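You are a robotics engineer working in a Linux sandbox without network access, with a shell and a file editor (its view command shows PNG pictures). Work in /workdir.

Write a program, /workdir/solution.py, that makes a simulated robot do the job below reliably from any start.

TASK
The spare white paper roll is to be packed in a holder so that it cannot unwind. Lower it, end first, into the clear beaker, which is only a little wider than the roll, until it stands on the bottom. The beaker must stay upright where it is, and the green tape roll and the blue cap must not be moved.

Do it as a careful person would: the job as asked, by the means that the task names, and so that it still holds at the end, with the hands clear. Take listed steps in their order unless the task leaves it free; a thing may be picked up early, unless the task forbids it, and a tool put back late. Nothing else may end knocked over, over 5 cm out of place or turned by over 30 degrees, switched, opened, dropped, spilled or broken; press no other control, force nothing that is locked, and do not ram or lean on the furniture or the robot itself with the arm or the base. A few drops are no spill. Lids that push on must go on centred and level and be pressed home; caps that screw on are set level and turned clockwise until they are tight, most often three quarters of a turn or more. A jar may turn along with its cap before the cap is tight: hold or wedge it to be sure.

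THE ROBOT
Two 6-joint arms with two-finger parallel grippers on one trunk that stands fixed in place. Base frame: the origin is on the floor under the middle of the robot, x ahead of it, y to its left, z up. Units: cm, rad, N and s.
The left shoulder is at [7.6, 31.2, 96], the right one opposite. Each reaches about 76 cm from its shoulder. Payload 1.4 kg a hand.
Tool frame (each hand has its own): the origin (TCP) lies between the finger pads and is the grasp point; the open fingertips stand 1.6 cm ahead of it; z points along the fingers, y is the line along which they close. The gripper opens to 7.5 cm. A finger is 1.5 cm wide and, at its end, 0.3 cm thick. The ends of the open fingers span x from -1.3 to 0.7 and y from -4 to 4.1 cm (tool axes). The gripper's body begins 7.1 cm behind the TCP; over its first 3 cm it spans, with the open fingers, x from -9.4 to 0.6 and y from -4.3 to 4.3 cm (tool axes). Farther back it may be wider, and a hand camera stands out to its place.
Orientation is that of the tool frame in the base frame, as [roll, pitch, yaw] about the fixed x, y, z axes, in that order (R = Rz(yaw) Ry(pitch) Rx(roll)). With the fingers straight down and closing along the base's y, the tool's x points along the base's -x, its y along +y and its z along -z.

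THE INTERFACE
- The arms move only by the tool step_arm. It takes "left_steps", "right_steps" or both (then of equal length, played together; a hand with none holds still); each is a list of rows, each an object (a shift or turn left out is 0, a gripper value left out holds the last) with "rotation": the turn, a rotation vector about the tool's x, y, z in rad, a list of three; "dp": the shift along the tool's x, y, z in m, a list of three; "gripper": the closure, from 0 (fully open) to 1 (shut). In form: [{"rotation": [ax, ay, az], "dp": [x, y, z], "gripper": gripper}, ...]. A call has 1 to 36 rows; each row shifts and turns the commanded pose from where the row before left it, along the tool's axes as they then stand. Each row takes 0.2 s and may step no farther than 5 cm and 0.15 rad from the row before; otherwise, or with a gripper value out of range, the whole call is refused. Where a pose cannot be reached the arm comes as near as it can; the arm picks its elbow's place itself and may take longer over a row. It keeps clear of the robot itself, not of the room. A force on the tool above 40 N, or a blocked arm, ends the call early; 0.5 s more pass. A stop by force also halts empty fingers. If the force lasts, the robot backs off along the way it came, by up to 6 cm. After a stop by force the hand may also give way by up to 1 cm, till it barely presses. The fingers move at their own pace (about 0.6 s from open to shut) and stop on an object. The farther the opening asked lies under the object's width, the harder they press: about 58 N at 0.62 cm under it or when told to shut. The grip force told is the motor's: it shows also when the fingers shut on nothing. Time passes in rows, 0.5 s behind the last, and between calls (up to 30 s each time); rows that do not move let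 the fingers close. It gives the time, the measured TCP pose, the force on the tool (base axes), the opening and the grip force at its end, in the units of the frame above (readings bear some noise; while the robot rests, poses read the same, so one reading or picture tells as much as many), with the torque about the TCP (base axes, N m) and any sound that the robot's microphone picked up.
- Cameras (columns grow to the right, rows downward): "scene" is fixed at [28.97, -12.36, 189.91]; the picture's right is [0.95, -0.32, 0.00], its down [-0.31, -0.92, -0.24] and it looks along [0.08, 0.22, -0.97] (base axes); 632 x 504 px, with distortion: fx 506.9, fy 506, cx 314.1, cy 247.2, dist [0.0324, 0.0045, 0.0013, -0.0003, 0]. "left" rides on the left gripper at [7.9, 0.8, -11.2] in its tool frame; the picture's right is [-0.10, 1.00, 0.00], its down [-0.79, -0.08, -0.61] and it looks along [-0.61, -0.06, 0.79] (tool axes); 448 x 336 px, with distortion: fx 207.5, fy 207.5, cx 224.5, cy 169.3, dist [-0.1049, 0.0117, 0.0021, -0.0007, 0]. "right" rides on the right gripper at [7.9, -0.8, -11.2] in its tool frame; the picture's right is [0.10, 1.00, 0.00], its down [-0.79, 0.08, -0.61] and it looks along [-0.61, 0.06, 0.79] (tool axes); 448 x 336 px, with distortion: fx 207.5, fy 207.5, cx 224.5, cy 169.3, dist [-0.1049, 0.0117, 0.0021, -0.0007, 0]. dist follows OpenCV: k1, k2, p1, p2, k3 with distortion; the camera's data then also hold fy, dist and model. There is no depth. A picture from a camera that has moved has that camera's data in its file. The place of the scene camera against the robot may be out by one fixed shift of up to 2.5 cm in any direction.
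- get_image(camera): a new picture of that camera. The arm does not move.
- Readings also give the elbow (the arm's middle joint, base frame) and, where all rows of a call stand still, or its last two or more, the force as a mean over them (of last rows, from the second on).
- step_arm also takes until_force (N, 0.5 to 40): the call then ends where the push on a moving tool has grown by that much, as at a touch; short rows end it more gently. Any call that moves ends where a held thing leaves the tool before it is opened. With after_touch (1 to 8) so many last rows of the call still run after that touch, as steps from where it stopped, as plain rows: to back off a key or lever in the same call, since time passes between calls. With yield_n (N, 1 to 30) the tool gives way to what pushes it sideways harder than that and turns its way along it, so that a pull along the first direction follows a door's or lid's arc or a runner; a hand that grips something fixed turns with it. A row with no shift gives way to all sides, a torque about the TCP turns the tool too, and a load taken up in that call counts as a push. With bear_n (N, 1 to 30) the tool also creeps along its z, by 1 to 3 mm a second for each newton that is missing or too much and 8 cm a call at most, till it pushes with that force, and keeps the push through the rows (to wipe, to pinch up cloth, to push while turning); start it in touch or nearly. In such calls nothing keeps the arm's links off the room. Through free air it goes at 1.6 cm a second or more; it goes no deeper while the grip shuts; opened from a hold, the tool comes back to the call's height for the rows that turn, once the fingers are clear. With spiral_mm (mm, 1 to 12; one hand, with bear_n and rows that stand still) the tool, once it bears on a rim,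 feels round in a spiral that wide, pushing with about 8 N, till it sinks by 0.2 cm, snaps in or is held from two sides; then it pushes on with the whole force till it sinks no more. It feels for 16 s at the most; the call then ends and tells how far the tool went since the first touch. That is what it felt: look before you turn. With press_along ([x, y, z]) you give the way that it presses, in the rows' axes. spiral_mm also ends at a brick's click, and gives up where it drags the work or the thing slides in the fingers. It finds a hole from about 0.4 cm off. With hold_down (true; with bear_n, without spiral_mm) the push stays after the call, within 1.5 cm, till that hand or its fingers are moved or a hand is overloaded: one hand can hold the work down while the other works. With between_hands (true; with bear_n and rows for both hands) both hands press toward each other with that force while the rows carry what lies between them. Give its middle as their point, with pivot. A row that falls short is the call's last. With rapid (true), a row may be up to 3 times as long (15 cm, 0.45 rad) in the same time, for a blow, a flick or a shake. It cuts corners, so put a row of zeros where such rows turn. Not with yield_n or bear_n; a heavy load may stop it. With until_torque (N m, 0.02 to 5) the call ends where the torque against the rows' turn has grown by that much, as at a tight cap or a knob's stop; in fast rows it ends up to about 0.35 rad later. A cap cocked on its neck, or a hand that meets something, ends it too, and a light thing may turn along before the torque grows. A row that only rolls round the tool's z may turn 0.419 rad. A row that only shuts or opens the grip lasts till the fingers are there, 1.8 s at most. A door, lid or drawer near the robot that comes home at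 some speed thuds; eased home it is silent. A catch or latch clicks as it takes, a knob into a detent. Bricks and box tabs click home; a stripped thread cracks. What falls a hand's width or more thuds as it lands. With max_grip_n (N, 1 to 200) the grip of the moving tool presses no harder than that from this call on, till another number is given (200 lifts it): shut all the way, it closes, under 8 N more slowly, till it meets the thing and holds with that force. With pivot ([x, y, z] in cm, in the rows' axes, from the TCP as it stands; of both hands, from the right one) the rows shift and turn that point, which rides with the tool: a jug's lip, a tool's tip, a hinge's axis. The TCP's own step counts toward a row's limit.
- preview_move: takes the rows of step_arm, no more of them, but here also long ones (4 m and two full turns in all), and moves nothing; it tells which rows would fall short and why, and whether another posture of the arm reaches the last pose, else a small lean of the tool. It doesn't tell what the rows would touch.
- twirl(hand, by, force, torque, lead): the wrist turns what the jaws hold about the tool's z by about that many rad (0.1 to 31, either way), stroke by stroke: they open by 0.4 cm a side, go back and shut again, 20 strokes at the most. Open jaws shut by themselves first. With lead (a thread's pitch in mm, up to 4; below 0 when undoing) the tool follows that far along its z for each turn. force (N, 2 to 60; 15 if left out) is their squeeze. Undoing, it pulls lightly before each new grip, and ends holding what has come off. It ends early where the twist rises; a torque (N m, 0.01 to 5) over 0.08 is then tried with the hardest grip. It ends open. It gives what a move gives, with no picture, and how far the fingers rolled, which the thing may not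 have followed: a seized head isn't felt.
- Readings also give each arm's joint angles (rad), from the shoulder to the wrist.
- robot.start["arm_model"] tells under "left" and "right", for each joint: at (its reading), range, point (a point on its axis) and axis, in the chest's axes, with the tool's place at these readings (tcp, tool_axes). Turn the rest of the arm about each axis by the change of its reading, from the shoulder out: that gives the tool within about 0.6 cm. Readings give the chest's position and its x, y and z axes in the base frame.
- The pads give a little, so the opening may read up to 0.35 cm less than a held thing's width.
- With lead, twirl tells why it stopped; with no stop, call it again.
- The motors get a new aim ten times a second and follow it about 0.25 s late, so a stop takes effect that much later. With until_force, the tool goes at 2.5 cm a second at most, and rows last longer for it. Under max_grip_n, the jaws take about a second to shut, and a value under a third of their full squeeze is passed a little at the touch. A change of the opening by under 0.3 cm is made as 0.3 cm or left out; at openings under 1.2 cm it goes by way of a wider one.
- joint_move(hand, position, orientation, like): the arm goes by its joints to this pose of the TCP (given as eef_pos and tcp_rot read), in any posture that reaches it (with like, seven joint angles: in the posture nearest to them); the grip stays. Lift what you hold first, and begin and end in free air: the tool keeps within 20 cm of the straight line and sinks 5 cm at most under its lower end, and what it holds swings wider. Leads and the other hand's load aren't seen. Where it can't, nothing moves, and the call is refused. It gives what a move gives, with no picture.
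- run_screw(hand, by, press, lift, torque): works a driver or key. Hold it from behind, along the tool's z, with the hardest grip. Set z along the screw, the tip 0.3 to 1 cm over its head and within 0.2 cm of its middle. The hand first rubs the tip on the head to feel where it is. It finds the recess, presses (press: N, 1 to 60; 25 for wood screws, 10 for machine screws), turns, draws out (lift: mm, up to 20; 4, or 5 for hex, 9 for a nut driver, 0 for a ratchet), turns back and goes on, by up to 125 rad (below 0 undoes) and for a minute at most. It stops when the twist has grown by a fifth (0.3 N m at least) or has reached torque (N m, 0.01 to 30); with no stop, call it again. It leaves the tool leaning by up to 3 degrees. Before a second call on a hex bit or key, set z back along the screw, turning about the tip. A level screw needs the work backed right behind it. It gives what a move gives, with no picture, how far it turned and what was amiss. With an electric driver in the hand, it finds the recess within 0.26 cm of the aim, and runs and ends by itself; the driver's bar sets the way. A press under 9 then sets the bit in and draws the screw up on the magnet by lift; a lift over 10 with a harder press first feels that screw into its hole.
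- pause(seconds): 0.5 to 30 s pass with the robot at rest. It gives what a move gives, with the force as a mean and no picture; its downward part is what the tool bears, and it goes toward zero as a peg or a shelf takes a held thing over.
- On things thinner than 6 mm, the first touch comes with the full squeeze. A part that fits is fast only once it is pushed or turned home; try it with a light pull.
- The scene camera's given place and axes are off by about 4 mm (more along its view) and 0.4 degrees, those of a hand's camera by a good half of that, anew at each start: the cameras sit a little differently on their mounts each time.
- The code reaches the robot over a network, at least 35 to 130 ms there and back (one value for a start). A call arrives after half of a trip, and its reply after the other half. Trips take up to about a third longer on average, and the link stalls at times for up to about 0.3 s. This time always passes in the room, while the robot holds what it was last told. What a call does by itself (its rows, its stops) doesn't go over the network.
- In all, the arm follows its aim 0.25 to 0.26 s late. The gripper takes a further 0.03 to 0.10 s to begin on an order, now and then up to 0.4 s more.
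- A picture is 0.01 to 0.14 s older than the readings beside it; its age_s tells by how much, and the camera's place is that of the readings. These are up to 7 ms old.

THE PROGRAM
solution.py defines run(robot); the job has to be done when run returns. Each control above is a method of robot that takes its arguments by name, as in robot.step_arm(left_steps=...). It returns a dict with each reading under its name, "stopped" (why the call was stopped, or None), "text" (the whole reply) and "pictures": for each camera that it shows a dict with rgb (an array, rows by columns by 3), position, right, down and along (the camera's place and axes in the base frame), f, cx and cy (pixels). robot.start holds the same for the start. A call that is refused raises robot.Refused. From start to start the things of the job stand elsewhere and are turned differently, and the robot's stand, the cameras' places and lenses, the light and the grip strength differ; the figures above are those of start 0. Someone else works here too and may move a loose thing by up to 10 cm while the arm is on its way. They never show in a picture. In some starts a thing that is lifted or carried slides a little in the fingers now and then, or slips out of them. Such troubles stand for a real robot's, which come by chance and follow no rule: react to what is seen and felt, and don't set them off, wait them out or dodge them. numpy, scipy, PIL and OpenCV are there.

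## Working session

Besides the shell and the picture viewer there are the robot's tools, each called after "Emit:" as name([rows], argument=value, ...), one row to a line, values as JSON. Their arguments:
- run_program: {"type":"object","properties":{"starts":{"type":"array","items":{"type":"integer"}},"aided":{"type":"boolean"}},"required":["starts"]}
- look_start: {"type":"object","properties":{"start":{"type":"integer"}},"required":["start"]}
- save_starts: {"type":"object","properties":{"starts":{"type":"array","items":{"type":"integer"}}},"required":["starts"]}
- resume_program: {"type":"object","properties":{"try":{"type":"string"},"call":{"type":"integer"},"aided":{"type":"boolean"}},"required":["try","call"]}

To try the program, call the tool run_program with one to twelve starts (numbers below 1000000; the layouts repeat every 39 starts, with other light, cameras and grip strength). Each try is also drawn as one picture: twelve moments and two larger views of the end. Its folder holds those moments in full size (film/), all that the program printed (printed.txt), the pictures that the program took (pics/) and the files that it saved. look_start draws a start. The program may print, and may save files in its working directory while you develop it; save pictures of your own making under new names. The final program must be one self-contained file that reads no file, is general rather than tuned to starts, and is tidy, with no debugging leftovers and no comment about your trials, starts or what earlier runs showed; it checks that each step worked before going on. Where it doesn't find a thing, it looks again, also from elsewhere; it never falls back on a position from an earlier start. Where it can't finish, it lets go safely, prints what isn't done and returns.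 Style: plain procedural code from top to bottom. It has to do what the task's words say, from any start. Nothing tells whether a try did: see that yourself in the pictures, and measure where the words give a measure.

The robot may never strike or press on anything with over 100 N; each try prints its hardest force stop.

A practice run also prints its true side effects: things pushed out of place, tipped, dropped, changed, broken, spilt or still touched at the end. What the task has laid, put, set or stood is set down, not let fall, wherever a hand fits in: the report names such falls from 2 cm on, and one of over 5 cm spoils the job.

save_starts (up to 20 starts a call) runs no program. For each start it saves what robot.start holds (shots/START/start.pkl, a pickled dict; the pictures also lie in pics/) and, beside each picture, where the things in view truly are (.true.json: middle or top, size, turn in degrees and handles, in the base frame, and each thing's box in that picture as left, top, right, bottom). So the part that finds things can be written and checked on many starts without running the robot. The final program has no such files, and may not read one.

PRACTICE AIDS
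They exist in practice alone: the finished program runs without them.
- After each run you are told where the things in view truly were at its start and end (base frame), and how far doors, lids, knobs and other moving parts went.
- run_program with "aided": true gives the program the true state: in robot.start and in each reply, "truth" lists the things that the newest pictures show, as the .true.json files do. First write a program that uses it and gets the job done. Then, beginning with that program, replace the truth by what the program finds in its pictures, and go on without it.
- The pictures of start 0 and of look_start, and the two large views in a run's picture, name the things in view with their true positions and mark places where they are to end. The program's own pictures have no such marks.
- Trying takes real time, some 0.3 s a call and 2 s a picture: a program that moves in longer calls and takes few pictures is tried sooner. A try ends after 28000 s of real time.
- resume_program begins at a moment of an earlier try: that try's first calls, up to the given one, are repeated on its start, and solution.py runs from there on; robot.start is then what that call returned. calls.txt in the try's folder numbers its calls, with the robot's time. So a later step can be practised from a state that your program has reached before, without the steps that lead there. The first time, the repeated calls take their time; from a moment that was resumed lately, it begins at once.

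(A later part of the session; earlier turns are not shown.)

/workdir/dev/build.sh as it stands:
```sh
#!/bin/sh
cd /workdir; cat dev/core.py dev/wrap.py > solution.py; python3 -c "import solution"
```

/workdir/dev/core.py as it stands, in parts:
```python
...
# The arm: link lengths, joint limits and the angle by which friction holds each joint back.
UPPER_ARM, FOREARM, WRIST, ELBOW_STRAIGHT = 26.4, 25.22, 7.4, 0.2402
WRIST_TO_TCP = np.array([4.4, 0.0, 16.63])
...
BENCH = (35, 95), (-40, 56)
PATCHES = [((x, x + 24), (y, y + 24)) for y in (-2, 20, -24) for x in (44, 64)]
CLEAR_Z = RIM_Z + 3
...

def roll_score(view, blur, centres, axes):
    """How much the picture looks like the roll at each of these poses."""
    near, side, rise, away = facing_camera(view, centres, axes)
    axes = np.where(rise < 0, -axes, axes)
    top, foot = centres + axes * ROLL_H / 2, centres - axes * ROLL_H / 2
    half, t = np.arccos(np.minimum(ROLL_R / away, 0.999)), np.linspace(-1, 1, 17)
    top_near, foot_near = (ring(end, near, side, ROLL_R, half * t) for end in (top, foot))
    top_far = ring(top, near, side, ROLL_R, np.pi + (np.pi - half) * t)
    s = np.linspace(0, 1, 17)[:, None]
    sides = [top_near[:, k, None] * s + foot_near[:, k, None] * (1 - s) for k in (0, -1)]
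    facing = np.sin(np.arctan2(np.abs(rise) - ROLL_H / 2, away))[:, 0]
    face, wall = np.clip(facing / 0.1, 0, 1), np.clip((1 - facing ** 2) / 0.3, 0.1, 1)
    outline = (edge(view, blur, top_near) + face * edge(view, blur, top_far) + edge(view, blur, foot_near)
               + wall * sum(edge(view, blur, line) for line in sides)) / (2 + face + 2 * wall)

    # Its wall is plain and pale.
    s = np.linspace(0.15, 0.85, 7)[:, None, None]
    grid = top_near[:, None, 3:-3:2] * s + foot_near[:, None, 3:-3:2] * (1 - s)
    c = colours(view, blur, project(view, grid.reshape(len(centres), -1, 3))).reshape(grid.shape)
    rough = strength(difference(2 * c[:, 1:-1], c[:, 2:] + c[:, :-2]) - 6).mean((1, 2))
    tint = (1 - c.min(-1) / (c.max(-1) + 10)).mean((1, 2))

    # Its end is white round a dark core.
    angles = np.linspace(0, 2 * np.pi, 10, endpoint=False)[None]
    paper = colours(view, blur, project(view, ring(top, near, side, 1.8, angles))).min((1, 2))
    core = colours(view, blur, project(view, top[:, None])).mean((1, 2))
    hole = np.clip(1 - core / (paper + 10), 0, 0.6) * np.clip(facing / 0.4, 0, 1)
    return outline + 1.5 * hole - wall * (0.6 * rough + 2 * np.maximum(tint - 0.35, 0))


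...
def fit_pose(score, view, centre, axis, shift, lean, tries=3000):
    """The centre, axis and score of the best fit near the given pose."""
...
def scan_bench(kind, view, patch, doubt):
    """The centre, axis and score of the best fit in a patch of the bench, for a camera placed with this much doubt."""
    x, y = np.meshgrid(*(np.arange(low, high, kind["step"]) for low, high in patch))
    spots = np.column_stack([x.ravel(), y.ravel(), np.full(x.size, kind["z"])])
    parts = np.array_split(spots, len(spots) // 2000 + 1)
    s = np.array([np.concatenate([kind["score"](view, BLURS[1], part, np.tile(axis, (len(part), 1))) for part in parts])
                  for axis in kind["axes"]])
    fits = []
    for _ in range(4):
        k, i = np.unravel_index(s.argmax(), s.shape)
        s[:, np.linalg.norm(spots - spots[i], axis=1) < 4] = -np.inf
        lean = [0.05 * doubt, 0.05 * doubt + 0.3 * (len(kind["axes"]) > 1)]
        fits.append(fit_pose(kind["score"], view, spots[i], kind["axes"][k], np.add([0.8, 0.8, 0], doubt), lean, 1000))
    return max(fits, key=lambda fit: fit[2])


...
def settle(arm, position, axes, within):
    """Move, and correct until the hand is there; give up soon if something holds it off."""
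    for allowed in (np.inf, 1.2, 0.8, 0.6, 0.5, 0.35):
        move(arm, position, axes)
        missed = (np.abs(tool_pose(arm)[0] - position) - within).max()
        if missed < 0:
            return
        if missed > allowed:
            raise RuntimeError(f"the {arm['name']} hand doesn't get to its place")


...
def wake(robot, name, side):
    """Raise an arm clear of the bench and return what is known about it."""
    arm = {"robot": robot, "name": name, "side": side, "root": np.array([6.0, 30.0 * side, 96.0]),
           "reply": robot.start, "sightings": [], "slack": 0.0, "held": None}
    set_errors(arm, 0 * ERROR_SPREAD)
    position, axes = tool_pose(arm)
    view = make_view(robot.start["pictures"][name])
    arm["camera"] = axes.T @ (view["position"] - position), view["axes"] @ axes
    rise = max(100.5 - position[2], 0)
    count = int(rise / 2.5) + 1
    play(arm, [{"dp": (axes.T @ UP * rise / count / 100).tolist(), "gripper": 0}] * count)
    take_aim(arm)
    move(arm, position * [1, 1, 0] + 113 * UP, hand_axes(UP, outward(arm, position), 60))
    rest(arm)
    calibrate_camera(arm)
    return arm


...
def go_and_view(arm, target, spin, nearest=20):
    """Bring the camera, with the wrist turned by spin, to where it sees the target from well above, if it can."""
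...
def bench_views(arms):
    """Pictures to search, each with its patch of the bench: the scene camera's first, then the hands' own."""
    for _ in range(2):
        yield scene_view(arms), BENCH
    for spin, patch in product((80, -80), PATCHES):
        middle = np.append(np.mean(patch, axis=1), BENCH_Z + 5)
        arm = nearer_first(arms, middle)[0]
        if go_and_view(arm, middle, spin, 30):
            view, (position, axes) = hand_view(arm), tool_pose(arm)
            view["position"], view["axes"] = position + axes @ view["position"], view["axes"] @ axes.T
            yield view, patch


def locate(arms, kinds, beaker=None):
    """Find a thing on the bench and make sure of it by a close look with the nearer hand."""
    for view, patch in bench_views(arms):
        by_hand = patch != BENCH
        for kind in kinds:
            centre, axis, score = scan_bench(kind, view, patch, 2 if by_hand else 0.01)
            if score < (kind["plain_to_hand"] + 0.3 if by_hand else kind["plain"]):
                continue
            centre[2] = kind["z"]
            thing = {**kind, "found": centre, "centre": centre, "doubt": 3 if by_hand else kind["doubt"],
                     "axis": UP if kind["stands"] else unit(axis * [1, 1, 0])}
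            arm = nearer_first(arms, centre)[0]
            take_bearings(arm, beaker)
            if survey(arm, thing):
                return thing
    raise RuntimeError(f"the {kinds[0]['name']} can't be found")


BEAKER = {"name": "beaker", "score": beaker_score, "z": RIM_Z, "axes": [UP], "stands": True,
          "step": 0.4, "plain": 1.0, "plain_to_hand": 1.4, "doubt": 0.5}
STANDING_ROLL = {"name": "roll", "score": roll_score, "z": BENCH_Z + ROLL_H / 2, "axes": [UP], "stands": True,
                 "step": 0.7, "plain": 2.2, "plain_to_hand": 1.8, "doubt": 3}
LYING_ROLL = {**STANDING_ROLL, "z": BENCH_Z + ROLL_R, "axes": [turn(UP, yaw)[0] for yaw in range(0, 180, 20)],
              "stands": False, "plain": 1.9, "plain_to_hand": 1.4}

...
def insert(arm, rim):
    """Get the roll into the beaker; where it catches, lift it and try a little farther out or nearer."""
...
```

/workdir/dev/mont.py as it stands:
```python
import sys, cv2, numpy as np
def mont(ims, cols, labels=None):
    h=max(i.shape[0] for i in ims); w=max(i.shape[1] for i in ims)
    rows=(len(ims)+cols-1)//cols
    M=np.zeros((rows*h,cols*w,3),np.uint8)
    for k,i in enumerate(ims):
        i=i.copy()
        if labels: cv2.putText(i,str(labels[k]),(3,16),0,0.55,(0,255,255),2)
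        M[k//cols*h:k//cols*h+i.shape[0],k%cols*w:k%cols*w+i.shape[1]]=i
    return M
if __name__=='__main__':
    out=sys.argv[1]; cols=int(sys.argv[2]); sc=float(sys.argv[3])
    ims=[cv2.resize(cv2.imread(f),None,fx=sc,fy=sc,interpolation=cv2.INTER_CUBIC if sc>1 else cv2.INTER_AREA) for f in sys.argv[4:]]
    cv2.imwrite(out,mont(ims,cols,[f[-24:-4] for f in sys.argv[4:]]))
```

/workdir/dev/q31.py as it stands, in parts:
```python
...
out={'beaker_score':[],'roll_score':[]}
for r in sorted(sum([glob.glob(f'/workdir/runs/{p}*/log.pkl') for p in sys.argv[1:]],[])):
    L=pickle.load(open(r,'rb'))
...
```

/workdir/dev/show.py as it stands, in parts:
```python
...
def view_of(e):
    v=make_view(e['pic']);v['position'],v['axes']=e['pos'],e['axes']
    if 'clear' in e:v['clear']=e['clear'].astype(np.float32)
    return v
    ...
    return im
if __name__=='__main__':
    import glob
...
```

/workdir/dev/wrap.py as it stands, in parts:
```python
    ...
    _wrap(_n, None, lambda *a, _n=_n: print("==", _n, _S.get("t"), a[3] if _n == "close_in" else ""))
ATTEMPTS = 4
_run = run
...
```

View /workdir/dev/m.png

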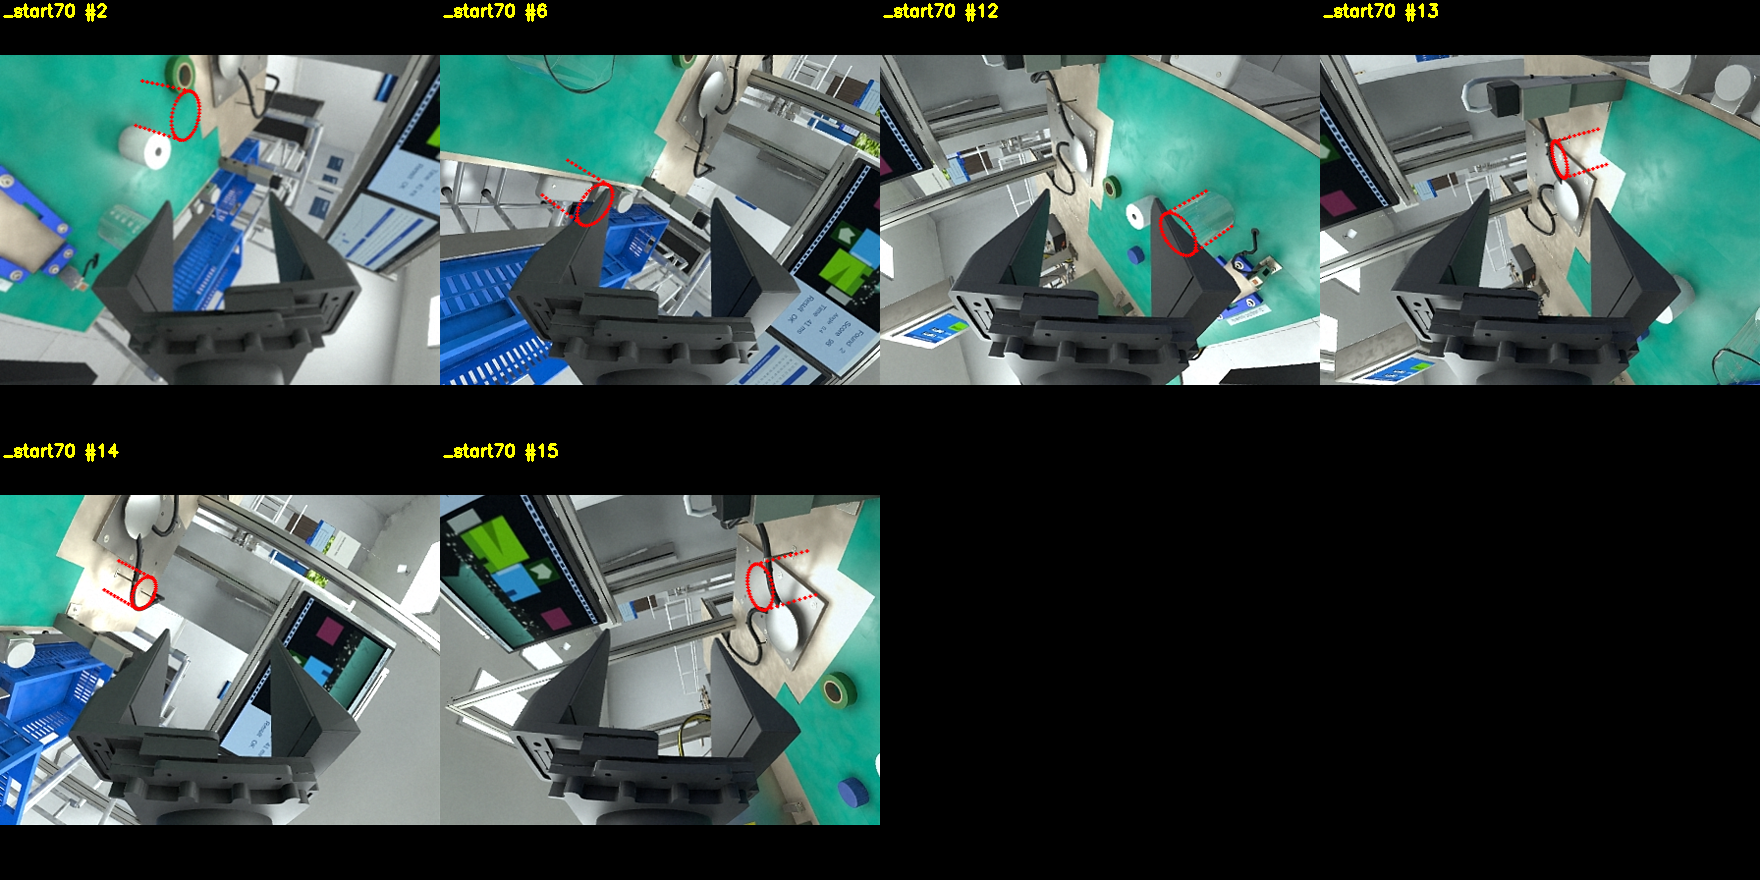

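```bash
cd /workdir; python3 - <<'E'
s=open('dev/core.py').read()
def rep(a,b):
    global s
    assert s.count(a)==1,(s.count(a),a)
    s=s.replace(a,b)
rep('PATCHES = [((x, x + 24), (y, y + 24)) for y in (-2, 20, -24) for x in (44, 64)]','PATCHES = [((x, x + 15), (y, y + 15)) for y in (-8, 6, 20, -22, 34) for x in (58, 44, 72)]')
rep('''    spots = np.column_stack([x.ravel(), y.ravel(), np.full(x.size, kind["z"])])
''','''    spots = np.stack([x, y, np.full(x.shape, kind["z"])], -1)[np.hypot(x - ROOT[0], np.abs(y) - ROOT[1]) < REACH]
''')
rep('''UPPER_ARM, FOREARM, WRIST, ELBOW_STRAIGHT =''','''ROOT, REACH = np.array([6.0, 30.0, 96.0]), 82
UPPER_ARM, FOREARM, WRIST, ELBOW_STRAIGHT =''')
rep('"root": np.array([6.0, 30.0 * side, 96.0]),','"root": ROOT * [1, side, 1],')
rep('go_and_view(arm, middle, spin, 30)','go_and_view(arm, middle, spin, 26)')
rep('"plain": 1.0, "plain_to_hand": 1.4,','"plain": 1.0, "plain_to_hand": 1.55,')
rep('''            if score < (kind["plain_to_hand"] + 0.3 if by_hand else kind["plain"]):''','''            if score < kind["plain_to_hand" if by_hand else "plain"]:''')
rep('"plain": 2.2, "plain_to_hand": 1.8,','"plain": 2.2, "plain_to_hand": 2.0,')
rep('"plain": 1.9, "plain_to_hand": 1.4}','"plain": 1.9, "plain_to_hand": 1.6}')
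rep('''    for allowed in (np.inf, 1.2, 0.8, 0.6, 0.5, 0.35):''','''    for tried, allowed in enumerate((np.inf, 1.2, 0.8, 0.6, 0.5, 0.45)):''')
rep('''        if missed < 0:''','''        if missed < 0.03 * tried:''')
open('dev/core.py','w').write(s)
E
sed -i 's/^ATTEMPTS = 4/ATTEMPTS = 7/' dev/wrap.py; sh dev/build.sh
```

```text
(no output)
```

Emit:
run_program(starts=[70,59,71,72,73,74,75,76,77,78,79,80], aided=true)

```text
start 70: the program ran to its end; ended at 206 s after 71 calls; force stops 0; side effects: none; picture: runs/029_start70/film.png
truly, at the start (base frame, cm): paper roll middle [59.7, 6.1, 92.8], turned -144.0 degrees; lab beaker middle [49.7, -3.3, 94.7], turned 172.0 degrees; insulating tape middle [73.4, 11.7, 90.9], turned 83.0 degrees; cap middle [58.0, 24.2, 91.3], turned -90.0 degrees; blue crate middle [55.5, -48.5, 95.2], turned -90.0 degrees
truly, at the end (base frame, cm): paper roll middle [49.1, -3.2, 93.2], turned -158.0 degrees; lab beaker middle [49.6, -3.3, 94.7], turned 172.0 degrees; insulating tape middle [73.4, 11.7, 90.9], turned 83.0 degrees; cap middle [58.0, 24.2, 91.3], turned -90.0 degrees; blue crate middle [55.5, -48.5, 95.2], turned -90.0 degrees
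  plan (array([ 0.91, -0.4 ,  0.  ]), (42, 1.2, 0.2))
== close_in 133.1 (42, 1.2, 0.2)
  RELEASE roll-rim [-0.    0.07 -1.27] tilts 2 0 fall 5.0 meant [ 0.11  0.05 -1.26] depth 1.09
Done: the roll stands on the bottom of the beaker.

start 59: the program ran to its end; ended at 323 s after 118 calls; force stops 0; side effects: none; picture: runs/029_start59/film.png
truly, at the start (base frame, cm): paper roll middle [61.8, 8.4, 92.8], turned 8.0 degrees; lab beaker middle [79.8, -7.6, 94.7], turned 26.0 degrees; insulating tape middle [76.0, 13.9, 90.9], turned 164.0 degrees; cap middle [68.0, 27.7, 91.3], turned -90.0 degrees
truly, at the end (base frame, cm): paper roll middle [80.1, -7.6, 93.2], turned 169.0 degrees; lab beaker middle [79.8, -7.6, 94.7], turned 26.0 degrees; insulating tape middle [76.0, 13.9, 90.9], turned 164.0 degrees; cap middle [68.0, 27.7, 91.3], turned -90.0 degrees
  plan (array([ 0.93, -0.37,  0.  ]), (50, 2.5, 0.2))
== close_in 141.8 (50, 2.5, 0.2)
== close_in 194.8 (2, 1.05, -0.5)
Trouble at the beaker: the beaker is out of reach.
Trouble at the beaker: the beaker is out of reach.
  RELEASE roll-rim [-0.38 -0.29  0.83] tilts 169 0 fall 7.1 meant [-0.74 -0.24  1.26] depth 1.08
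Done: the roll stands on the bottom of the beaker.

start 71: the program ran to its end; ended at 290 s after 104 calls; force stops 0; side effects: none; picture: runs/029_start71/film.png
truly, at the start (base frame, cm): paper roll middle [49.5, 5.7, 92.8], turned 61.0 degrees; lab beaker middle [58.4, -9.9, 94.7], turned -54.0 degrees; insulating tape middle [67.0, 21.4, 90.9], turned 161.0 degrees; cap middle [58.0, 17.3, 91.3], turned -90.0 degrees; blue crate middle [55.5, -48.5, 95.2], turned -90.0 degrees
truly, at the end (base frame, cm): paper roll middle [58.4, -10.0, 93.2], turned 110.0 degrees; lab beaker middle [58.4, -9.9, 94.7], turned -55.0 degrees; insulating tape middle [67.0, 21.4, 90.9], turned 161.0 degrees; cap middle [58.0, 17.3, 91.3], turned -90.0 degrees; blue crate middle [55.5, -48.5, 95.2], turned -90.0 degrees
  plan (array([ 0.87, -0.48,  0.  ]), (50, 2.5, 0.2))
== close_in 136.1 (50, 2.5, 0.2)
== close_in 183.8 (34, 1.2, 0.2)
  RELEASE roll-rim [-0.22  0.16 -1.37] tilts 179 0 fall 4.9 meant [-0.03  0.15 -1.19] depth 1.08
Done: the roll stands on the bottom of the beaker.

start 72: the program ran to its end; ended at 352 s after 134 calls; force stops 0; side effects: none; picture: runs/029_start72/film.png
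truly, at the start (base frame, cm): paper roll middle [63.3, 21.3, 92.8], turned -5.0 degrees; lab beaker middle [61.3, 3.7, 94.7], turned -164.0 degrees; insulating tape middle [75.3, 29.2, 90.9], turned 161.0 degrees; cap middle [57.7, 41.5, 91.3], turned -90.0 degrees; blue crate middle [60.5, -43.5, 95.2], turned -90.0 degrees
truly, at the end (base frame, cm): paper roll middle [60.9, 3.8, 93.2], turned -21.0 degrees; lab beaker middle [61.2, 3.7, 94.7], turned -166.0 degrees; insulating tape middle [75.3, 29.2, 90.9], turned 161.0 degrees; cap middle [57.7, 41.5, 91.3], turned -90.0 degrees; blue crate middle [60.5, -43.5, 95.2], turned -90.0 degrees
  plan (array([ 0.99, -0.14,  0.  ]), (38, 1.2, 0.2))
== close_in 104.3 (38, 1.2, 0.2)
Trouble at the beaker: the beaker is out of reach.
Trouble at the beaker: the beaker is out of reach.
Trouble at the beaker: the beaker is out of reach.
Trouble: the roll doesn't go into the beaker.
Trouble at the beaker: the left hand doesn't get to its place.
Trouble at the beaker: the beaker is out of reach.
Trouble at the beaker: the beaker is out of reach.
Trouble: the roll doesn't go into the beaker.
  RELEASE roll-rim [ 0.09  0.15 -1.17] tilts 7 0 fall 5.1 meant [-0.35  0.21 -0.  ] depth 2.54
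Done: the roll stands on the bottom of the beaker.

start 73: the program ran to its end; ended at 290 s after 102 calls; force stops 0; side effects: none; picture: runs/029_start73/film.png
truly, at the start (base frame, cm): paper roll middle [58.1, 14.3, 92.8], turned 30.0 degrees; lab beaker middle [62.3, -7.1, 94.7], turned 139.0 degrees; insulating tape middle [66.6, 30.6, 90.9], turned -112.0 degrees; cap middle [58.0, 30.3, 91.3], turned -90.0 degrees; blue crate middle [55.5, -48.5, 95.2], turned -90.0 degrees
truly, at the end (base frame, cm): paper roll middle [62.4, -7.1, 93.2], turned 156.0 degrees; lab beaker middle [62.3, -7.1, 94.7], turned 139.0 degrees; insulating tape middle [66.6, 30.6, 90.9], turned -112.0 degrees; cap middle [58.0, 30.3, 91.3], turned -90.0 degrees; blue crate middle [55.5, -48.5, 95.2], turned -90.0 degrees
  plan (array([ 0.96, -0.28,  0.  ]), (50, 2.5, 0.2))
== close_in 140.4 (50, 2.5, 0.2)
== close_in 190.7 (34, 1.2, 0.2)
  RELEASE roll-rim [ 0.05 -0.23 -1.07] tilts 179 0 fall 5.2 meant [-0.06 -0.01 -1.06] depth 1.27
Done: the roll stands on the bottom of the beaker.

start 74: the program ran to its end; ended at 175 s after 69 calls; force stops 0; side effects: none; picture: runs/029_start74/film.png
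truly, at the start (base frame, cm): paper roll middle [51.2, 23.6, 92.8], turned -80.0 degrees; lab beaker middle [60.1, 19.0, 94.7], turned 169.0 degrees; insulating tape middle [65.9, 36.9, 90.9], turned -71.0 degrees; cap middle [58.0, 36.1, 91.3], turned -90.0 degrees; blue crate middle [55.5, -53.5, 95.2], turned -90.0 degrees
truly, at the end (base frame, cm): paper roll middle [59.6, 19.1, 93.2], turned -84.0 degrees; lab beaker middle [60.1, 19.0, 94.7], turned 169.0 degrees; insulating tape middle [65.9, 36.9, 90.9], turned -71.0 degrees; cap middle [58.0, 36.1, 91.3], turned -90.0 degrees; blue crate middle [55.5, -53.5, 95.2], turned -90.0 degrees
  plan (array([ 0.99, -0.13,  0.  ]), (42, 1.2, 0.2))
== close_in 100.0 (42, 1.2, 0.2)
  RELEASE roll-rim [ 0.1  -0.04 -1.77] tilts 2 0 fall 4.5 meant [ 0.1   0.   -1.55] depth 0.78
Done: the roll stands on the bottom of the beaker.

start 75: the program ran to its end; ended at 169 s after 68 calls; force stops 0; side effects: none; picture: runs/029_start75/film.png
truly, at the start (base frame, cm): paper roll middle [64.0, 24.5, 92.8], turned -125.0 degrees; lab beaker middle [53.6, 15.6, 94.7], turned -28.0 degrees; insulating tape middle [76.4, 32.4, 90.9], turned 99.0 degrees; cap middle [66.4, 36.5, 91.3], turned -90.0 degrees; blue crate middle [60.5, -48.5, 95.2], turned -90.0 degrees
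truly, at the end (base frame, cm): paper roll middle [53.4, 15.6, 93.2], turned -107.0 degrees; lab beaker middle [53.6, 15.6, 94.7], turned -28.0 degrees; insulating tape middle [76.4, 32.4, 90.9], turned 99.0 degrees; cap middle [66.4, 36.5, 91.3], turned -90.0 degrees; blue crate middle [60.5, -48.5, 95.2], turned -90.0 degrees
  plan (array([ 0.81, -0.58,  0.  ]), (42, 1.2, 0.2))
== close_in 97.8 (42, 1.2, 0.2)
  RELEASE roll-rim [-0.08  0.09 -1.27] tilts 2 0 fall 5.0 meant [-0.04  0.05 -1.14] depth 1.30
Done: the roll stands on the bottom of the beaker.

start 76: the program ran to its end; ended at 441 s after 153 calls; force stops 0; side effects: none; picture: runs/029_start76/film.png
truly, at the start (base frame, cm): paper roll middle [53.8, 28.9, 92.8], turned -106.0 degrees; lab beaker middle [68.5, -15.3, 94.7], turned 15.0 degrees; insulating tape middle [76.9, 22.6, 90.9], turned -39.0 degrees; cap middle [63.0, 26.3, 91.3], turned -90.0 degrees
truly, at the end (base frame, cm): paper roll middle [68.6, -15.0, 93.2], turned -69.0 degrees; lab beaker middle [68.5, -15.3, 94.7], turned 15.0 degrees; insulating tape middle [76.9, 22.6, 90.9], turned -39.0 degrees; cap middle [63.0, 26.3, 91.3], turned -90.0 degrees; blue crate middle [60.5, -63.5, 95.2], turned -90.0 degrees
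  plan (array([ 1.  , -0.02,  0.  ]), (50, 2.5, 0.2))
== close_in 143.1 (50, 2.5, 0.2)
   !! stopped stopped in row 8 (left hand): the held thing left the tool; the commanded pose is now the measured one
   !! sound ['heard: thud']
Trouble: the left arm was stopped: stopped in row 8 (left hand): the held thing left the tool; the commanded pose is now the measured one.
  plan (array([ 1., -0.,  0.]), (50, 2.5, 0.2))
== close_in 295.5 (50, 2.5, 0.2)
== close_in 343.1 (26, 1.2, 0.2)
  RELEASE roll-rim [-0.09 -0.25 -1.57] tilts 179 0 fall 4.7 meant [-0.04 -0.02 -1.47] depth 1.13
Done: the roll stands on the bottom of the beaker.

start 77: the program ran to its end; ended at 311 s after 104 calls; force stops 0; side effects: none; picture: runs/029_start77/film.png
truly, at the start (base frame, cm): paper roll middle [55.4, 15.9, 92.8], turned 119.0 degrees; lab beaker middle [62.3, 1.7, 94.7], turned -127.0 degrees; insulating tape middle [74.7, 33.1, 90.9], turned 134.0 degrees; cap middle [56.9, 36.5, 91.3], turned -90.0 degrees; blue crate middle [60.5, -48.5, 95.2], turned -90.0 degrees
truly, at the end (base frame, cm): paper roll middle [62.2, 1.8, 93.2], turned 74.0 degrees; lab beaker middle [62.3, 1.7, 94.7], turned -127.0 degrees; insulating tape middle [74.7, 33.1, 90.9], turned 134.0 degrees; cap middle [56.9, 36.5, 91.3], turned -90.0 degrees; blue crate middle [60.5, -48.5, 95.2], turned -90.0 degrees
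  plan (array([ 0.96, -0.27,  0.  ]), (50, 2.5, 0.2))
== close_in 104.8 (50, 2.5, 0.2)
== close_in 211.5 (30, 1.2, 0.2)
  RELEASE roll-rim [-0.08  0.06 -1.27] tilts 179 0 fall 5.0 meant [-0.05  0.03 -1.15] depth 1.24
Done: the roll stands on the bottom of the beaker.

start 78: the program ran to its end; ended at 163 s after 65 calls; force stops 0; side effects: none; picture: runs/029_start78/film.png
truly, at the start (base frame, cm): paper roll middle [59.7, 26.0, 92.8], turned -17.0 degrees; lab beaker middle [51.4, 14.1, 94.7], turned -42.0 degrees; insulating tape middle [65.8, 38.9, 90.9], turned 159.0 degrees; cap middle [58.0, 40.0, 91.3], turned -90.0 degrees; blue crate middle [55.5, -53.5, 95.2], turned -90.0 degrees
truly, at the end (base frame, cm): paper roll middle [51.2, 14.2, 93.2], turned -32.0 degrees; lab beaker middle [51.3, 14.2, 94.7], turned -41.0 degrees; insulating tape middle [65.8, 38.9, 90.9], turned 159.0 degrees; cap middle [58.0, 40.0, 91.3], turned -90.0 degrees; blue crate middle [55.5, -53.5, 95.2], turned -90.0 degrees
  plan (array([ 1.  , -0.06,  0.  ]), (42, 1.2, 0.2))
== close_in 97.7 (42, 1.2, 0.2)
  RELEASE roll-rim [-0.15  0.13 -1.37] tilts 2 0 fall 4.9 meant [-0.04  0.04 -1.4 ] depth 1.03
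Done: the roll stands on the bottom of the beaker.

start 79: the program ran to its end; ended at 293 s after 106 calls; force stops 0; side effects: none; picture: runs/029_start79/film.png
truly, at the start (base frame, cm): paper roll middle [68.6, 13.3, 92.8], turned 155.0 degrees; lab beaker middle [69.1, -7.9, 94.7], turned -24.0 degrees; insulating tape middle [74.9, 22.5, 90.9], turned -165.0 degrees; cap middle [73.5, 31.5, 91.3], turned -90.0 degrees; blue crate middle [60.5, -53.5, 95.2], turned -90.0 degrees
truly, at the end (base frame, cm): paper roll middle [69.4, -8.1, 93.2], turned 30.0 degrees; lab beaker middle [69.1, -7.9, 94.7], turned -24.0 degrees; insulating tape middle [74.9, 22.5, 90.9], turned -165.0 degrees; cap middle [73.5, 31.5, 91.3], turned -90.0 degrees; blue crate middle [60.5, -53.5, 95.2], turned -90.0 degrees
  plan (array([ 0.97, -0.26,  0.  ]), (41, 2.2, 0.2))
== close_in 134.7 (41, 2.2, 0.2)
== close_in 195.8 (26, 1.2, 0.2)
  RELEASE roll-rim [ 0.02 -0.12 -1.17] tilts 179 0 fall 5.1 meant [ 0.04 -0.04 -1.01] depth 1.37
Done: the roll stands on the bottom of the beaker.

start 80: the program ran to its end; ended at 331 s after 112 calls; force stops 0; side effects: none; picture: runs/029_start80/film.png
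truly, at the start (base frame, cm): paper roll middle [55.2, 20.2, 92.8], turned 53.0 degrees; lab beaker middle [64.2, 1.2, 94.7], turned 41.0 degrees; insulating tape middle [76.2, 29.3, 90.9], turned -66.0 degrees; cap middle [54.6, 36.5, 91.3], turned -90.0 degrees; blue crate middle [60.5, -48.5, 95.2], turned -90.0 degrees
truly, at the end (base frame, cm): paper roll middle [64.4, 1.3, 93.2], turned 144.0 degrees; lab beaker middle [64.2, 1.2, 94.7], turned 41.0 degrees; insulating tape middle [76.2, 29.3, 90.9], turned -66.0 degrees; cap middle [54.6, 36.5, 91.3], turned -90.0 degrees; blue crate middle [60.5, -48.5, 95.2], turned -90.0 degrees
  plan (array([ 0.98, -0.2 ,  0.  ]), (50, 2.5, 0.2))
== close_in 110.7 (50, 2.5, 0.2)
== close_in 223.9 (28, 1.2, 0.2)
  RELEASE roll-rim [-0.15 -0.23 -1.47] tilts 177 0 fall 4.8 meant [ 0.04 -0.1  -1.33] depth 1.07
Done: the roll stands on the bottom of the beaker.
```

```bash
cd /workdir; sed -n '/== pick/,$p' runs/029_start72/out.txt | cut -c1-260
```

```text
== pick 95.6 
== close_in 104.3 (38, 1.2, 0.2)
  settle [57.65 22.13 99.61] [0.07] first [-0.03 -0.04 -0.06] last [-0.03 -0.04 -0.06] F [ 1.5 -0.1  2.4] q3 1.60 pitch 38.0
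  fit#9 left roll s=2.10 at [63.17 21.21 92.86] moved [ 0.12 -0.13  0.01] daxis [-0.01 -0.   -0.  ] err [-0.13 -0.09  0.03]
     errors [-0.01  0.14  0.06  2.01  0.89 -0.24] drift [ 0.63 -0.24  0.06] origin [-0.34 -0.13  0.  ] thing [63.07 21.28 92.85]
  settle [60.02 21.72 97.77] [0.19] first [-0.16  0.03 -0.09] last [-0.16  0.03 -0.09] F [-5.2  1.8  0.5] q3 1.53 pitch 38.0
  fit#10 left roll s=1.87 at [63.14 21.33 92.78] moved [ 0.06  0.05 -0.07] daxis [-0.01 -0.01 -0.  ] err [-0.16  0.03 -0.05]
     errors [-0.01  0.13  0.06  2.03  0.92 -0.28] drift [ 0.64 -0.25  0.09] origin [-0.35 -0.13  0.  ] thing [63.08 21.3  92.85]
  settle [62.37 21.41 95.92] [0.12] first [-0.07 -0.1  -0.02] last [-0.07 -0.1  -0.02] F [-9.9  1.1 -0.8] q3 1.45 pitch 38.0
  fit#11 left roll s=1.48 at [63.13 21.3  92.9 ] moved [ 0.05 -0.01  0.05] daxis [-0.01 -0.   -0.  ] err [-0.17 -0.    0.07]
     errors [-0.01  0.19  0.08  1.94  0.9  -0.3 ] drift [ 0.61 -0.24  0.12] origin [-0.35 -0.11  0.  ] thing [63.1  21.31 92.85]
  opening 6 6.0
  opening 0 5.36
  fit#12 left roll s=1.37 at [ 62.16  21.31 104.95] moved [-0.05  0.01 -0.02] daxis [ 0. -0.  0.] err [-0.24 -0.09  0.12]
  held left [1.98 0.   2.33] pitch 37.9 depth 1.27 w 5.36 t 120.5
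== lower_in 120.5 
  fit#13 left roll s=1.36 at [ 54.49   6.87 106.07] moved [-0.12  0.08  0.64] daxis [-0.21  0.11 -0.03] err [-0.21  0.07  0.74]
  held left [1.57 0.02 1.82] pitch 51.6 depth 2.05 w 5.36 t 127.9
  settle [ 60.11   4.12 106.  ] [0.12] first [-0.04 -0.06  0.1 ] last [-0.04 -0.06  0.1 ] F [-7.3  3.9 -4.9] q3 0.58 pitch 39.6
  fit#14 left roll s=1.57 at [ 60.31   3.89 104.51] moved [-0.13  0.    0.78] daxis [-0.17  0.08 -0.06] err [-0.49  0.09  1.58]
  held left [ 1.04 -0.05  1.23] pitch 63.1 depth 2.95 w 5.36 t 134.3
  fit#15 left beak s=2.08 at [60.89  3.74 99.51] moved [-0.14  0.02  0.01] daxis [ 0.    0.01 -0.  ] err [-0.22  0.1   0.01]
     errors [-0.02  0.19  0.06  1.93  0.93 -0.29] drift [ 0.58 -0.23  0.1 ] origin [-0.3  -0.12  0.  ] thing [61.02  3.72 99.5 ]
== descend 134.3 
Trouble at the beaker: the beaker is out of reach.
  fit#16 left roll s=1.65 at [ 60.25   3.95 104.58] moved [-0.13  0.02 -0.01] daxis [-0. -0. -0.] err [-0.55  0.15  1.65]
  held left [ 1.13 -0.04  1.14] pitch 63.3 depth 3.00 w 5.36 t 138.4
== descend 138.4 
Trouble at the beaker: the beaker is out of reach.
  fit#17 left roll s=1.64 at [ 60.23   3.95 104.46] moved [-0.05 -0.02 -0.  ] daxis [-0. -0.  0.] err [-0.57  0.25  1.53]
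  held left [ 1.15 -0.04  1.12] pitch 63.3 depth 3.01 w 5.36 t 141.5
== descend 141.5 
Trouble at the beaker: the beaker is out of reach.
  fit#18 left roll s=1.67 at [ 60.07   4.03 104.87] moved [ 0.05 -0.07 -0.01] daxis [ 0.01 -0.    0.  ] err [-0.43  0.23  1.54]
  held left [ 1.11 -0.04  1.18] pitch 62.9 depth 2.97 w 5.36 t 144.2
Trouble: the roll doesn't go into the beaker.
== withdraw 144.2 
  opening 7.5 7.52
     errors [0. 0. 0. 0. 0. 0.] drift [-0.26  0.    0.11] origin [0. 0. 0.] thing []
     errors [0. 0. 0. 0. 0. 0.] drift [-0.26  0.    0.11] origin [0. 0. 0.] thing []
== locate 165.2 
  scan#20 beaker_score [60.97  3.71 99.5 ] [ 0. -0.  1.] s=1.70 err [-0.14  0.07  0.  ]
== survey 165.2 
  fit#21 left roll s=1.21 at [ 62.81   3.95 108.45] moved [ 1.09  0.36 -0.92] daxis [ 0.05 -0.24 -0.03] err [-0.09 -0.15  1.02]
  held left [1.96 0.02 2.38] pitch 48.6 depth 1.33 w 5.36 t 186.3
  fit#22 left beak s=2.68 at [ 61.26   3.32 100.38] moved [ 0.28 -0.39  0.88] daxis [-0.05  0.05 -0.  ] err [ 0.15 -0.33  0.88]
     errors [-0.02  0.02  0.02  2.43  0.34  1.27] drift [ 0.76 -0.19 -0.05] origin [-0.42 -0.25  0.  ] thing [61.03  3.75 99.5 ]
  fit#23 left roll s=1.83 at [ 61.25   0.6  108.16] moved [ 0.09 -0.1  -0.1 ] daxis [ 0.22  0.05 -0.05] err [-0.35 -0.2  -0.27]
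  held left [ 2.01 -0.01  2.53] pitch 35.4 depth 1.12 w 5.36 t 198.4
  fit#24 left beak s=2.12 at [60.67  3.71 99.33] moved [-0.37 -0.04 -0.17] daxis [-0.02 -0.   -0.  ] err [-0.44  0.06 -0.17]
     errors [-0.01  0.06  0.03  2.13  1.26 -0.34] drift [ 0.64 -0.34  0.02] origin [-0.32 -0.13  0.  ] thing [61.02  3.73 99.5 ]
== lower_in 198.4 
  fit#25 left roll s=1.38 at [ 54.29   6.92 105.8 ] moved [-0.4   0.25  0.4 ] daxis [-0.17  0.09 -0.02] err [-0.31  0.22  0.57]
  held left [1.95 0.05 1.92] pitch 46.6 depth 1.65 w 5.36 t 209.0
  settle [ 60.38   3.96 106.38] [0.35] first [ 0.04 -0.16  0.31] last [ 0.04 -0.16  0.31] F [-6.7  3.6 -5. ] q3 0.57 pitch 38.6
  fit#26 left roll s=1.49 at [ 61.05   3.46 104.8 ] moved [ 0.35 -0.22  0.84] daxis [-0.17  0.09 -0.05] err [-0.15 -0.04  1.27]
  held left [ 1.04 -0.04  1.73] pitch 58.0 depth 2.48 w 5.36 t 216.1
  fit#27 left beak s=2.05 at [60.9   3.73 99.56] moved [-0.11  0.    0.06] daxis [-0.01  0.01 -0.  ] err [-0.2   0.09  0.06]
     errors [-0.02  0.06  0.02  2.22  1.25 -0.27] drift [ 0.67 -0.33  0.02] origin [-0.26 -0.15  0.  ] thing [61.01  3.74 99.5 ]
== descend 216.1 
  settle [ 59.79   4.36 104.88] [0.48, 0.68, 0.58, 0.62, 0.58, 0.5] first [ 0.12 -0.21  0.42] last [-0.02  0.01  0.5 ] F [-9.4  4.4 -5.7] q3 0.56 pitch 42.0
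  FAILED settle [ 59.86   4.32 104.19] [[0.18, -0.12, 1.18], [0.19, -0.12, 1.05], [0.22, -0.15, 0.92], [0.23, -0.14, 0.97], [0.27, -0.17, 1.0]] F [-8.3  4.2  0.9] q [-0.44  0.84  0.52  0.89 -0.02  0.01] goal [-0.44  0.84  0.54  0.9  -0.02  0.01] aim [-0.44  0.
Trouble at the beaker: the left hand doesn't get to its place.
  fit#28 left roll s=1.59 at [ 61.45   3.33 104.73] moved [ 0.27 -0.14  0.09] daxis [-0.04  0.02 -0.02] err [ 0.25 -0.17  1.5 ]
  held left [ 0.78 -0.01  1.91] pitch 60.8 depth 2.47 w 5.36 t 232.1
== descend 232.1 
Trouble at the beaker: the beaker is out of reach.
  fit#29 left roll s=1.59 at [ 61.66   3.17 104.74] moved [ 0.2  -0.17  0.01] daxis [-0.01  0.   -0.  ] err [ 0.46 -0.23  1.51]
  held left [ 0.61 -0.07  2.1 ] pitch 61.3 depth 2.38 w 5.36 t 234.6
== descend 234.6 
Trouble at the beaker: the beaker is out of reach.
  fit#30 left roll s=1.62 at [ 61.73   3.13 104.74] moved [ 0.04 -0.1   0.  ] daxis [-0.01 -0.   -0.  ] err [ 0.53 -0.27  1.51]
  held left [ 0.55 -0.07  2.17] pitch 61.6 depth 2.35 w 5.36 t 237.0
Trouble: the roll doesn't go into the beaker.
== withdraw 237.0 
  opening 7.5 7.52
     errors [0. 0. 0. 0. 0. 0.] drift [-0.26  0.    0.11] origin [0. 0. 0.] thing []
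     errors [0. 0. 0. 0. 0. 0.] drift [-0.26  0.    0.11] origin [0. 0. 0.] thing []
== locate 258.0 
  scan#32 beaker_score [60.96  3.69 99.5 ] [-0.  0.  1.] s=1.72 err [-0.15  0.05 -0.  ]
== survey 258.0 
  fit#33 left roll s=1.22 at [ 62.78   3.9  108.11] moved [ 0.42  1.29 -0.48] daxis [ 0.06 -0.24 -0.03] err [-0.22 -0.2   1.08]
  held left [ 1.98 -0.    2.29] pitch 47.1 depth 1.37 w 5.36 t 278.5
  fit#34 left beak s=2.71 at [ 61.21   3.3  100.44] moved [ 0.25 -0.39  0.94] daxis [-0.05  0.05 -0.  ] err [ 0.11 -0.35  0.94]
     errors [-0.02  0.02  0.03  2.55  0.32  1.21] drift [ 0.81 -0.18 -0.06] origin [-0.4  -0.26  0.  ] thing [61.02  3.73 99.5 ]
  fit#35 left roll s=1.86 at [ 61.29   0.53 108.14] moved [ 0.13 -0.1  -0.11] daxis [ 0.19  0.05 -0.05] err [-0.31 -0.07 -0.09]
  held left [ 2.01 -0.01  2.49] pitch 35.3 depth 1.14 w 5.36 t 290.9
  fit#36 left beak s=2.13 at [60.79  3.76 99.35] moved [-0.23  0.03 -0.15] daxis [-0.02 -0.   -0.  ] err [-0.31  0.11 -0.15]
     errors [-0.02  0.02  0.03  2.42  0.96 -0.09] drift [ 0.76 -0.27 -0.01] origin [-0.31 -0.2   0.  ] thing [61.01  3.72 99.5 ]
== lower_in 290.9 
  fit#37 left roll s=1.38 at [ 54.52   6.89 105.79] moved [-0.24  0.12  0.28] daxis [-0.1   0.04 -0.01] err [-0.18  0.09  0.26]
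  held left [1.94 0.01 2.11] pitch 41.6 depth 1.47 w 5.36 t 301.1
  settle [ 60.48   3.98 106.55] [0.33] first [-0.03  0.    0.33] last [-0.03  0.    0.33] F [-7.9  4.6 -5.5] q3 0.54 pitch 38.6
  fit#38 left roll s=1.40 at [ 60.62   3.84 104.9 ] moved [-0.25  0.05  0.85] daxis [-0.22  0.1  -0.05] err [-0.48  0.24  1.07]
  held left [ 1.43 -0.06  1.39] pitch 56.1 depth 2.54 w 5.36 t 308.5
  fit#39 left beak s=2.04 at [60.9   3.79 99.48] moved [-0.11  0.07 -0.02] daxis [-0.01  0.01 -0.  ] err [-0.21  0.15 -0.02]
     errors [-0.04  0.    0.    2.43  0.88 -0.04] drift [ 0.71 -0.22 -0.05] origin [-0.24 -0.23  0.  ] thing [61.    3.73 99.5 ]
== descend 308.5 
  settle [ 60.26   4.15 104.87] [0.61, 0.52, 0.39] first [ 0.1  -0.13 -0.58] last [-0.01 -0.   -0.39] F [-12.    5.6  -7.3] q3 0.59 pitch 41.1
  settle [ 60.35   4.1  104.18] [0.47, 0.4] first [ 0.02 -0.02  0.47] last [-0.03 -0.03  0.4 ] F [-7.4  3.4 -4.6] q3 0.52 pitch 42.1
  settle [ 60.51   4.03 103.48] [0.41] first [ 0.01  0.04 -0.41] last [ 0.01  0.04 -0.41] F [ 3.  -1.6  0.5] q3 0.58 pitch 42.1
  settle [ 60.58   3.99 102.79] [0.28] first [-0.03  0.06  0.27] last [-0.03  0.06  0.27] F [-4.8  1.6 -3.4] q3 0.59 pitch 43.1
  settle [ 60.63   3.97 102.11] [0.42] first [-0.01  0.04  0.42] last [-0.01  0.04  0.42] F [-2.1  0.   0.7] q3 0.53 pitch 44.1
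  settle [ 60.73   3.92 101.61] [0.15] first [-0.04  0.08 -0.12] last [-0.04  0.08 -0.12] F [ 2.9 -3.   1.1] q3 0.56 pitch 44.1
  RELEASE roll-rim [ 0.09  0.15 -1.17] tilts 7 0 fall 5.1 meant [-0.35  0.21 -0.  ] depth 2.54
  opening 6.2 6.16
  opening 4.2 4.16
  opening 7.5 7.48
== check_packed 327.8 
  fit#41 left beak s=2.74 at [60.97  3.73 99.62] moved [-0.02 -0.    0.12] daxis [-0.02  0.02 -0.  ] err [-0.03  0.07  0.12]
  fit#42 left roll s=2.25 at [60.79  3.96 93.48] moved [-0.28  0.35  0.11] daxis [ 0.01 -0.02  0.  ] err [-0.11  0.16  0.25]
Done: the roll stands on the bottom of the beaker.
```

```bash
cd /workdir; python3 dev/show.py '029_start72:12,13,14,21,23,25,26,38'
```

```text
(no output)
```

View /workdir/dev/m.png

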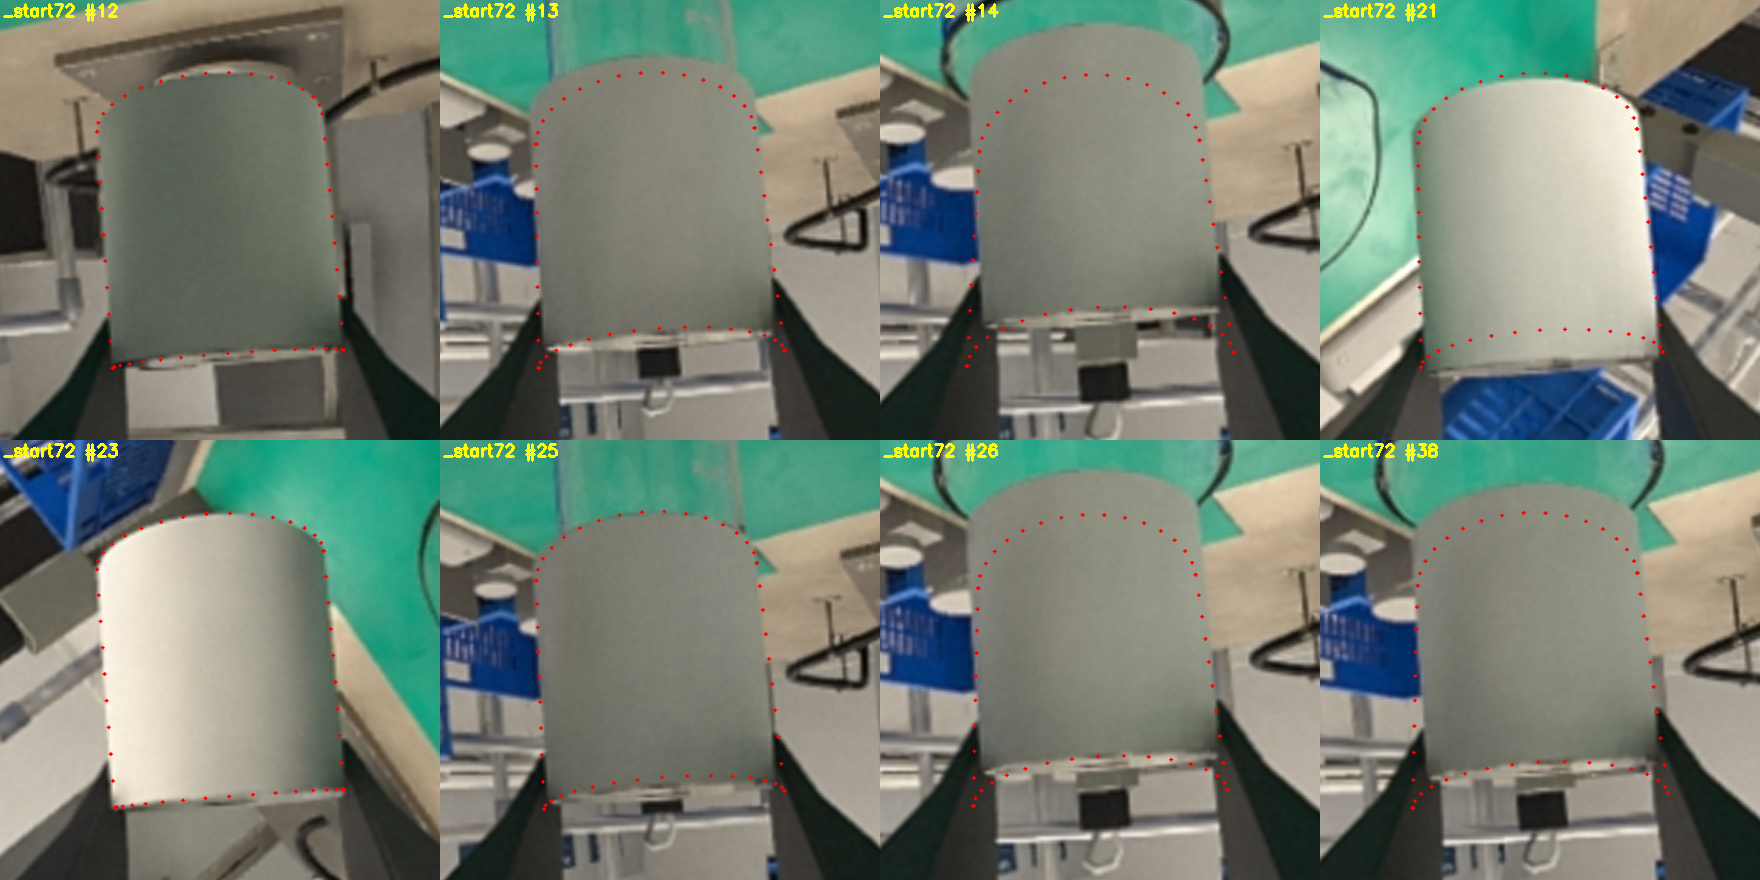

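```bash
cd /workdir; cat > dev/q32.py <<'E'
import sys,pickle,glob,time; sys.path.insert(0,'/workdir/dev')
import core
from core import *
from show import view_of
import inspect
src=inspect.getsource(core.roll_score).replace("outline + 1.5 * hole","outline + 0 * hole").replace("def roll_score","def score2")
exec(src,core.__dict__); score2=core.score2
from multiprocessing import Pool
def job(r):
    L=pickle.load(open(r,'rb')); out=[]
    for k,e in enumerate(L):
        if e['kind']!='roll_score' or e.get('prior') is None or e['cam']=='scene': continue
        c,a,shift,lean=e['prior']
        d=np.linalg.norm(c-e['pos'])
        if d>23.5: continue
        held=np.ndim(shift)>0
        v=view_of(e); v['clear'][:]=1
        f=fit_pose(score2,v,c,a,shift,lean,3000 if held else int(2000*(1+shift)))
        out.append(dict(run=r.split('/')[-2],k=k,held=held,d=d,old=e['fit'],new=f,prior=e['prior']))
    return out
if __name__=='__main__':
    R=sorted(sum([glob.glob(f'/workdir/runs/{p}*/log.pkl') for p in sys.argv[1:]],[]))
    with Pool(2) as p: res=sum(p.map(job,R,1),[])
    pickle.dump(res,open('/workdir/dev/q32.pkl','wb'))
E
time OMP_NUM_THREADS=1 python3 dev/q32.py 023 028 029 019
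```

```text
real	4m24.732s
user	8m18.096s
sys	0m16.543s
```

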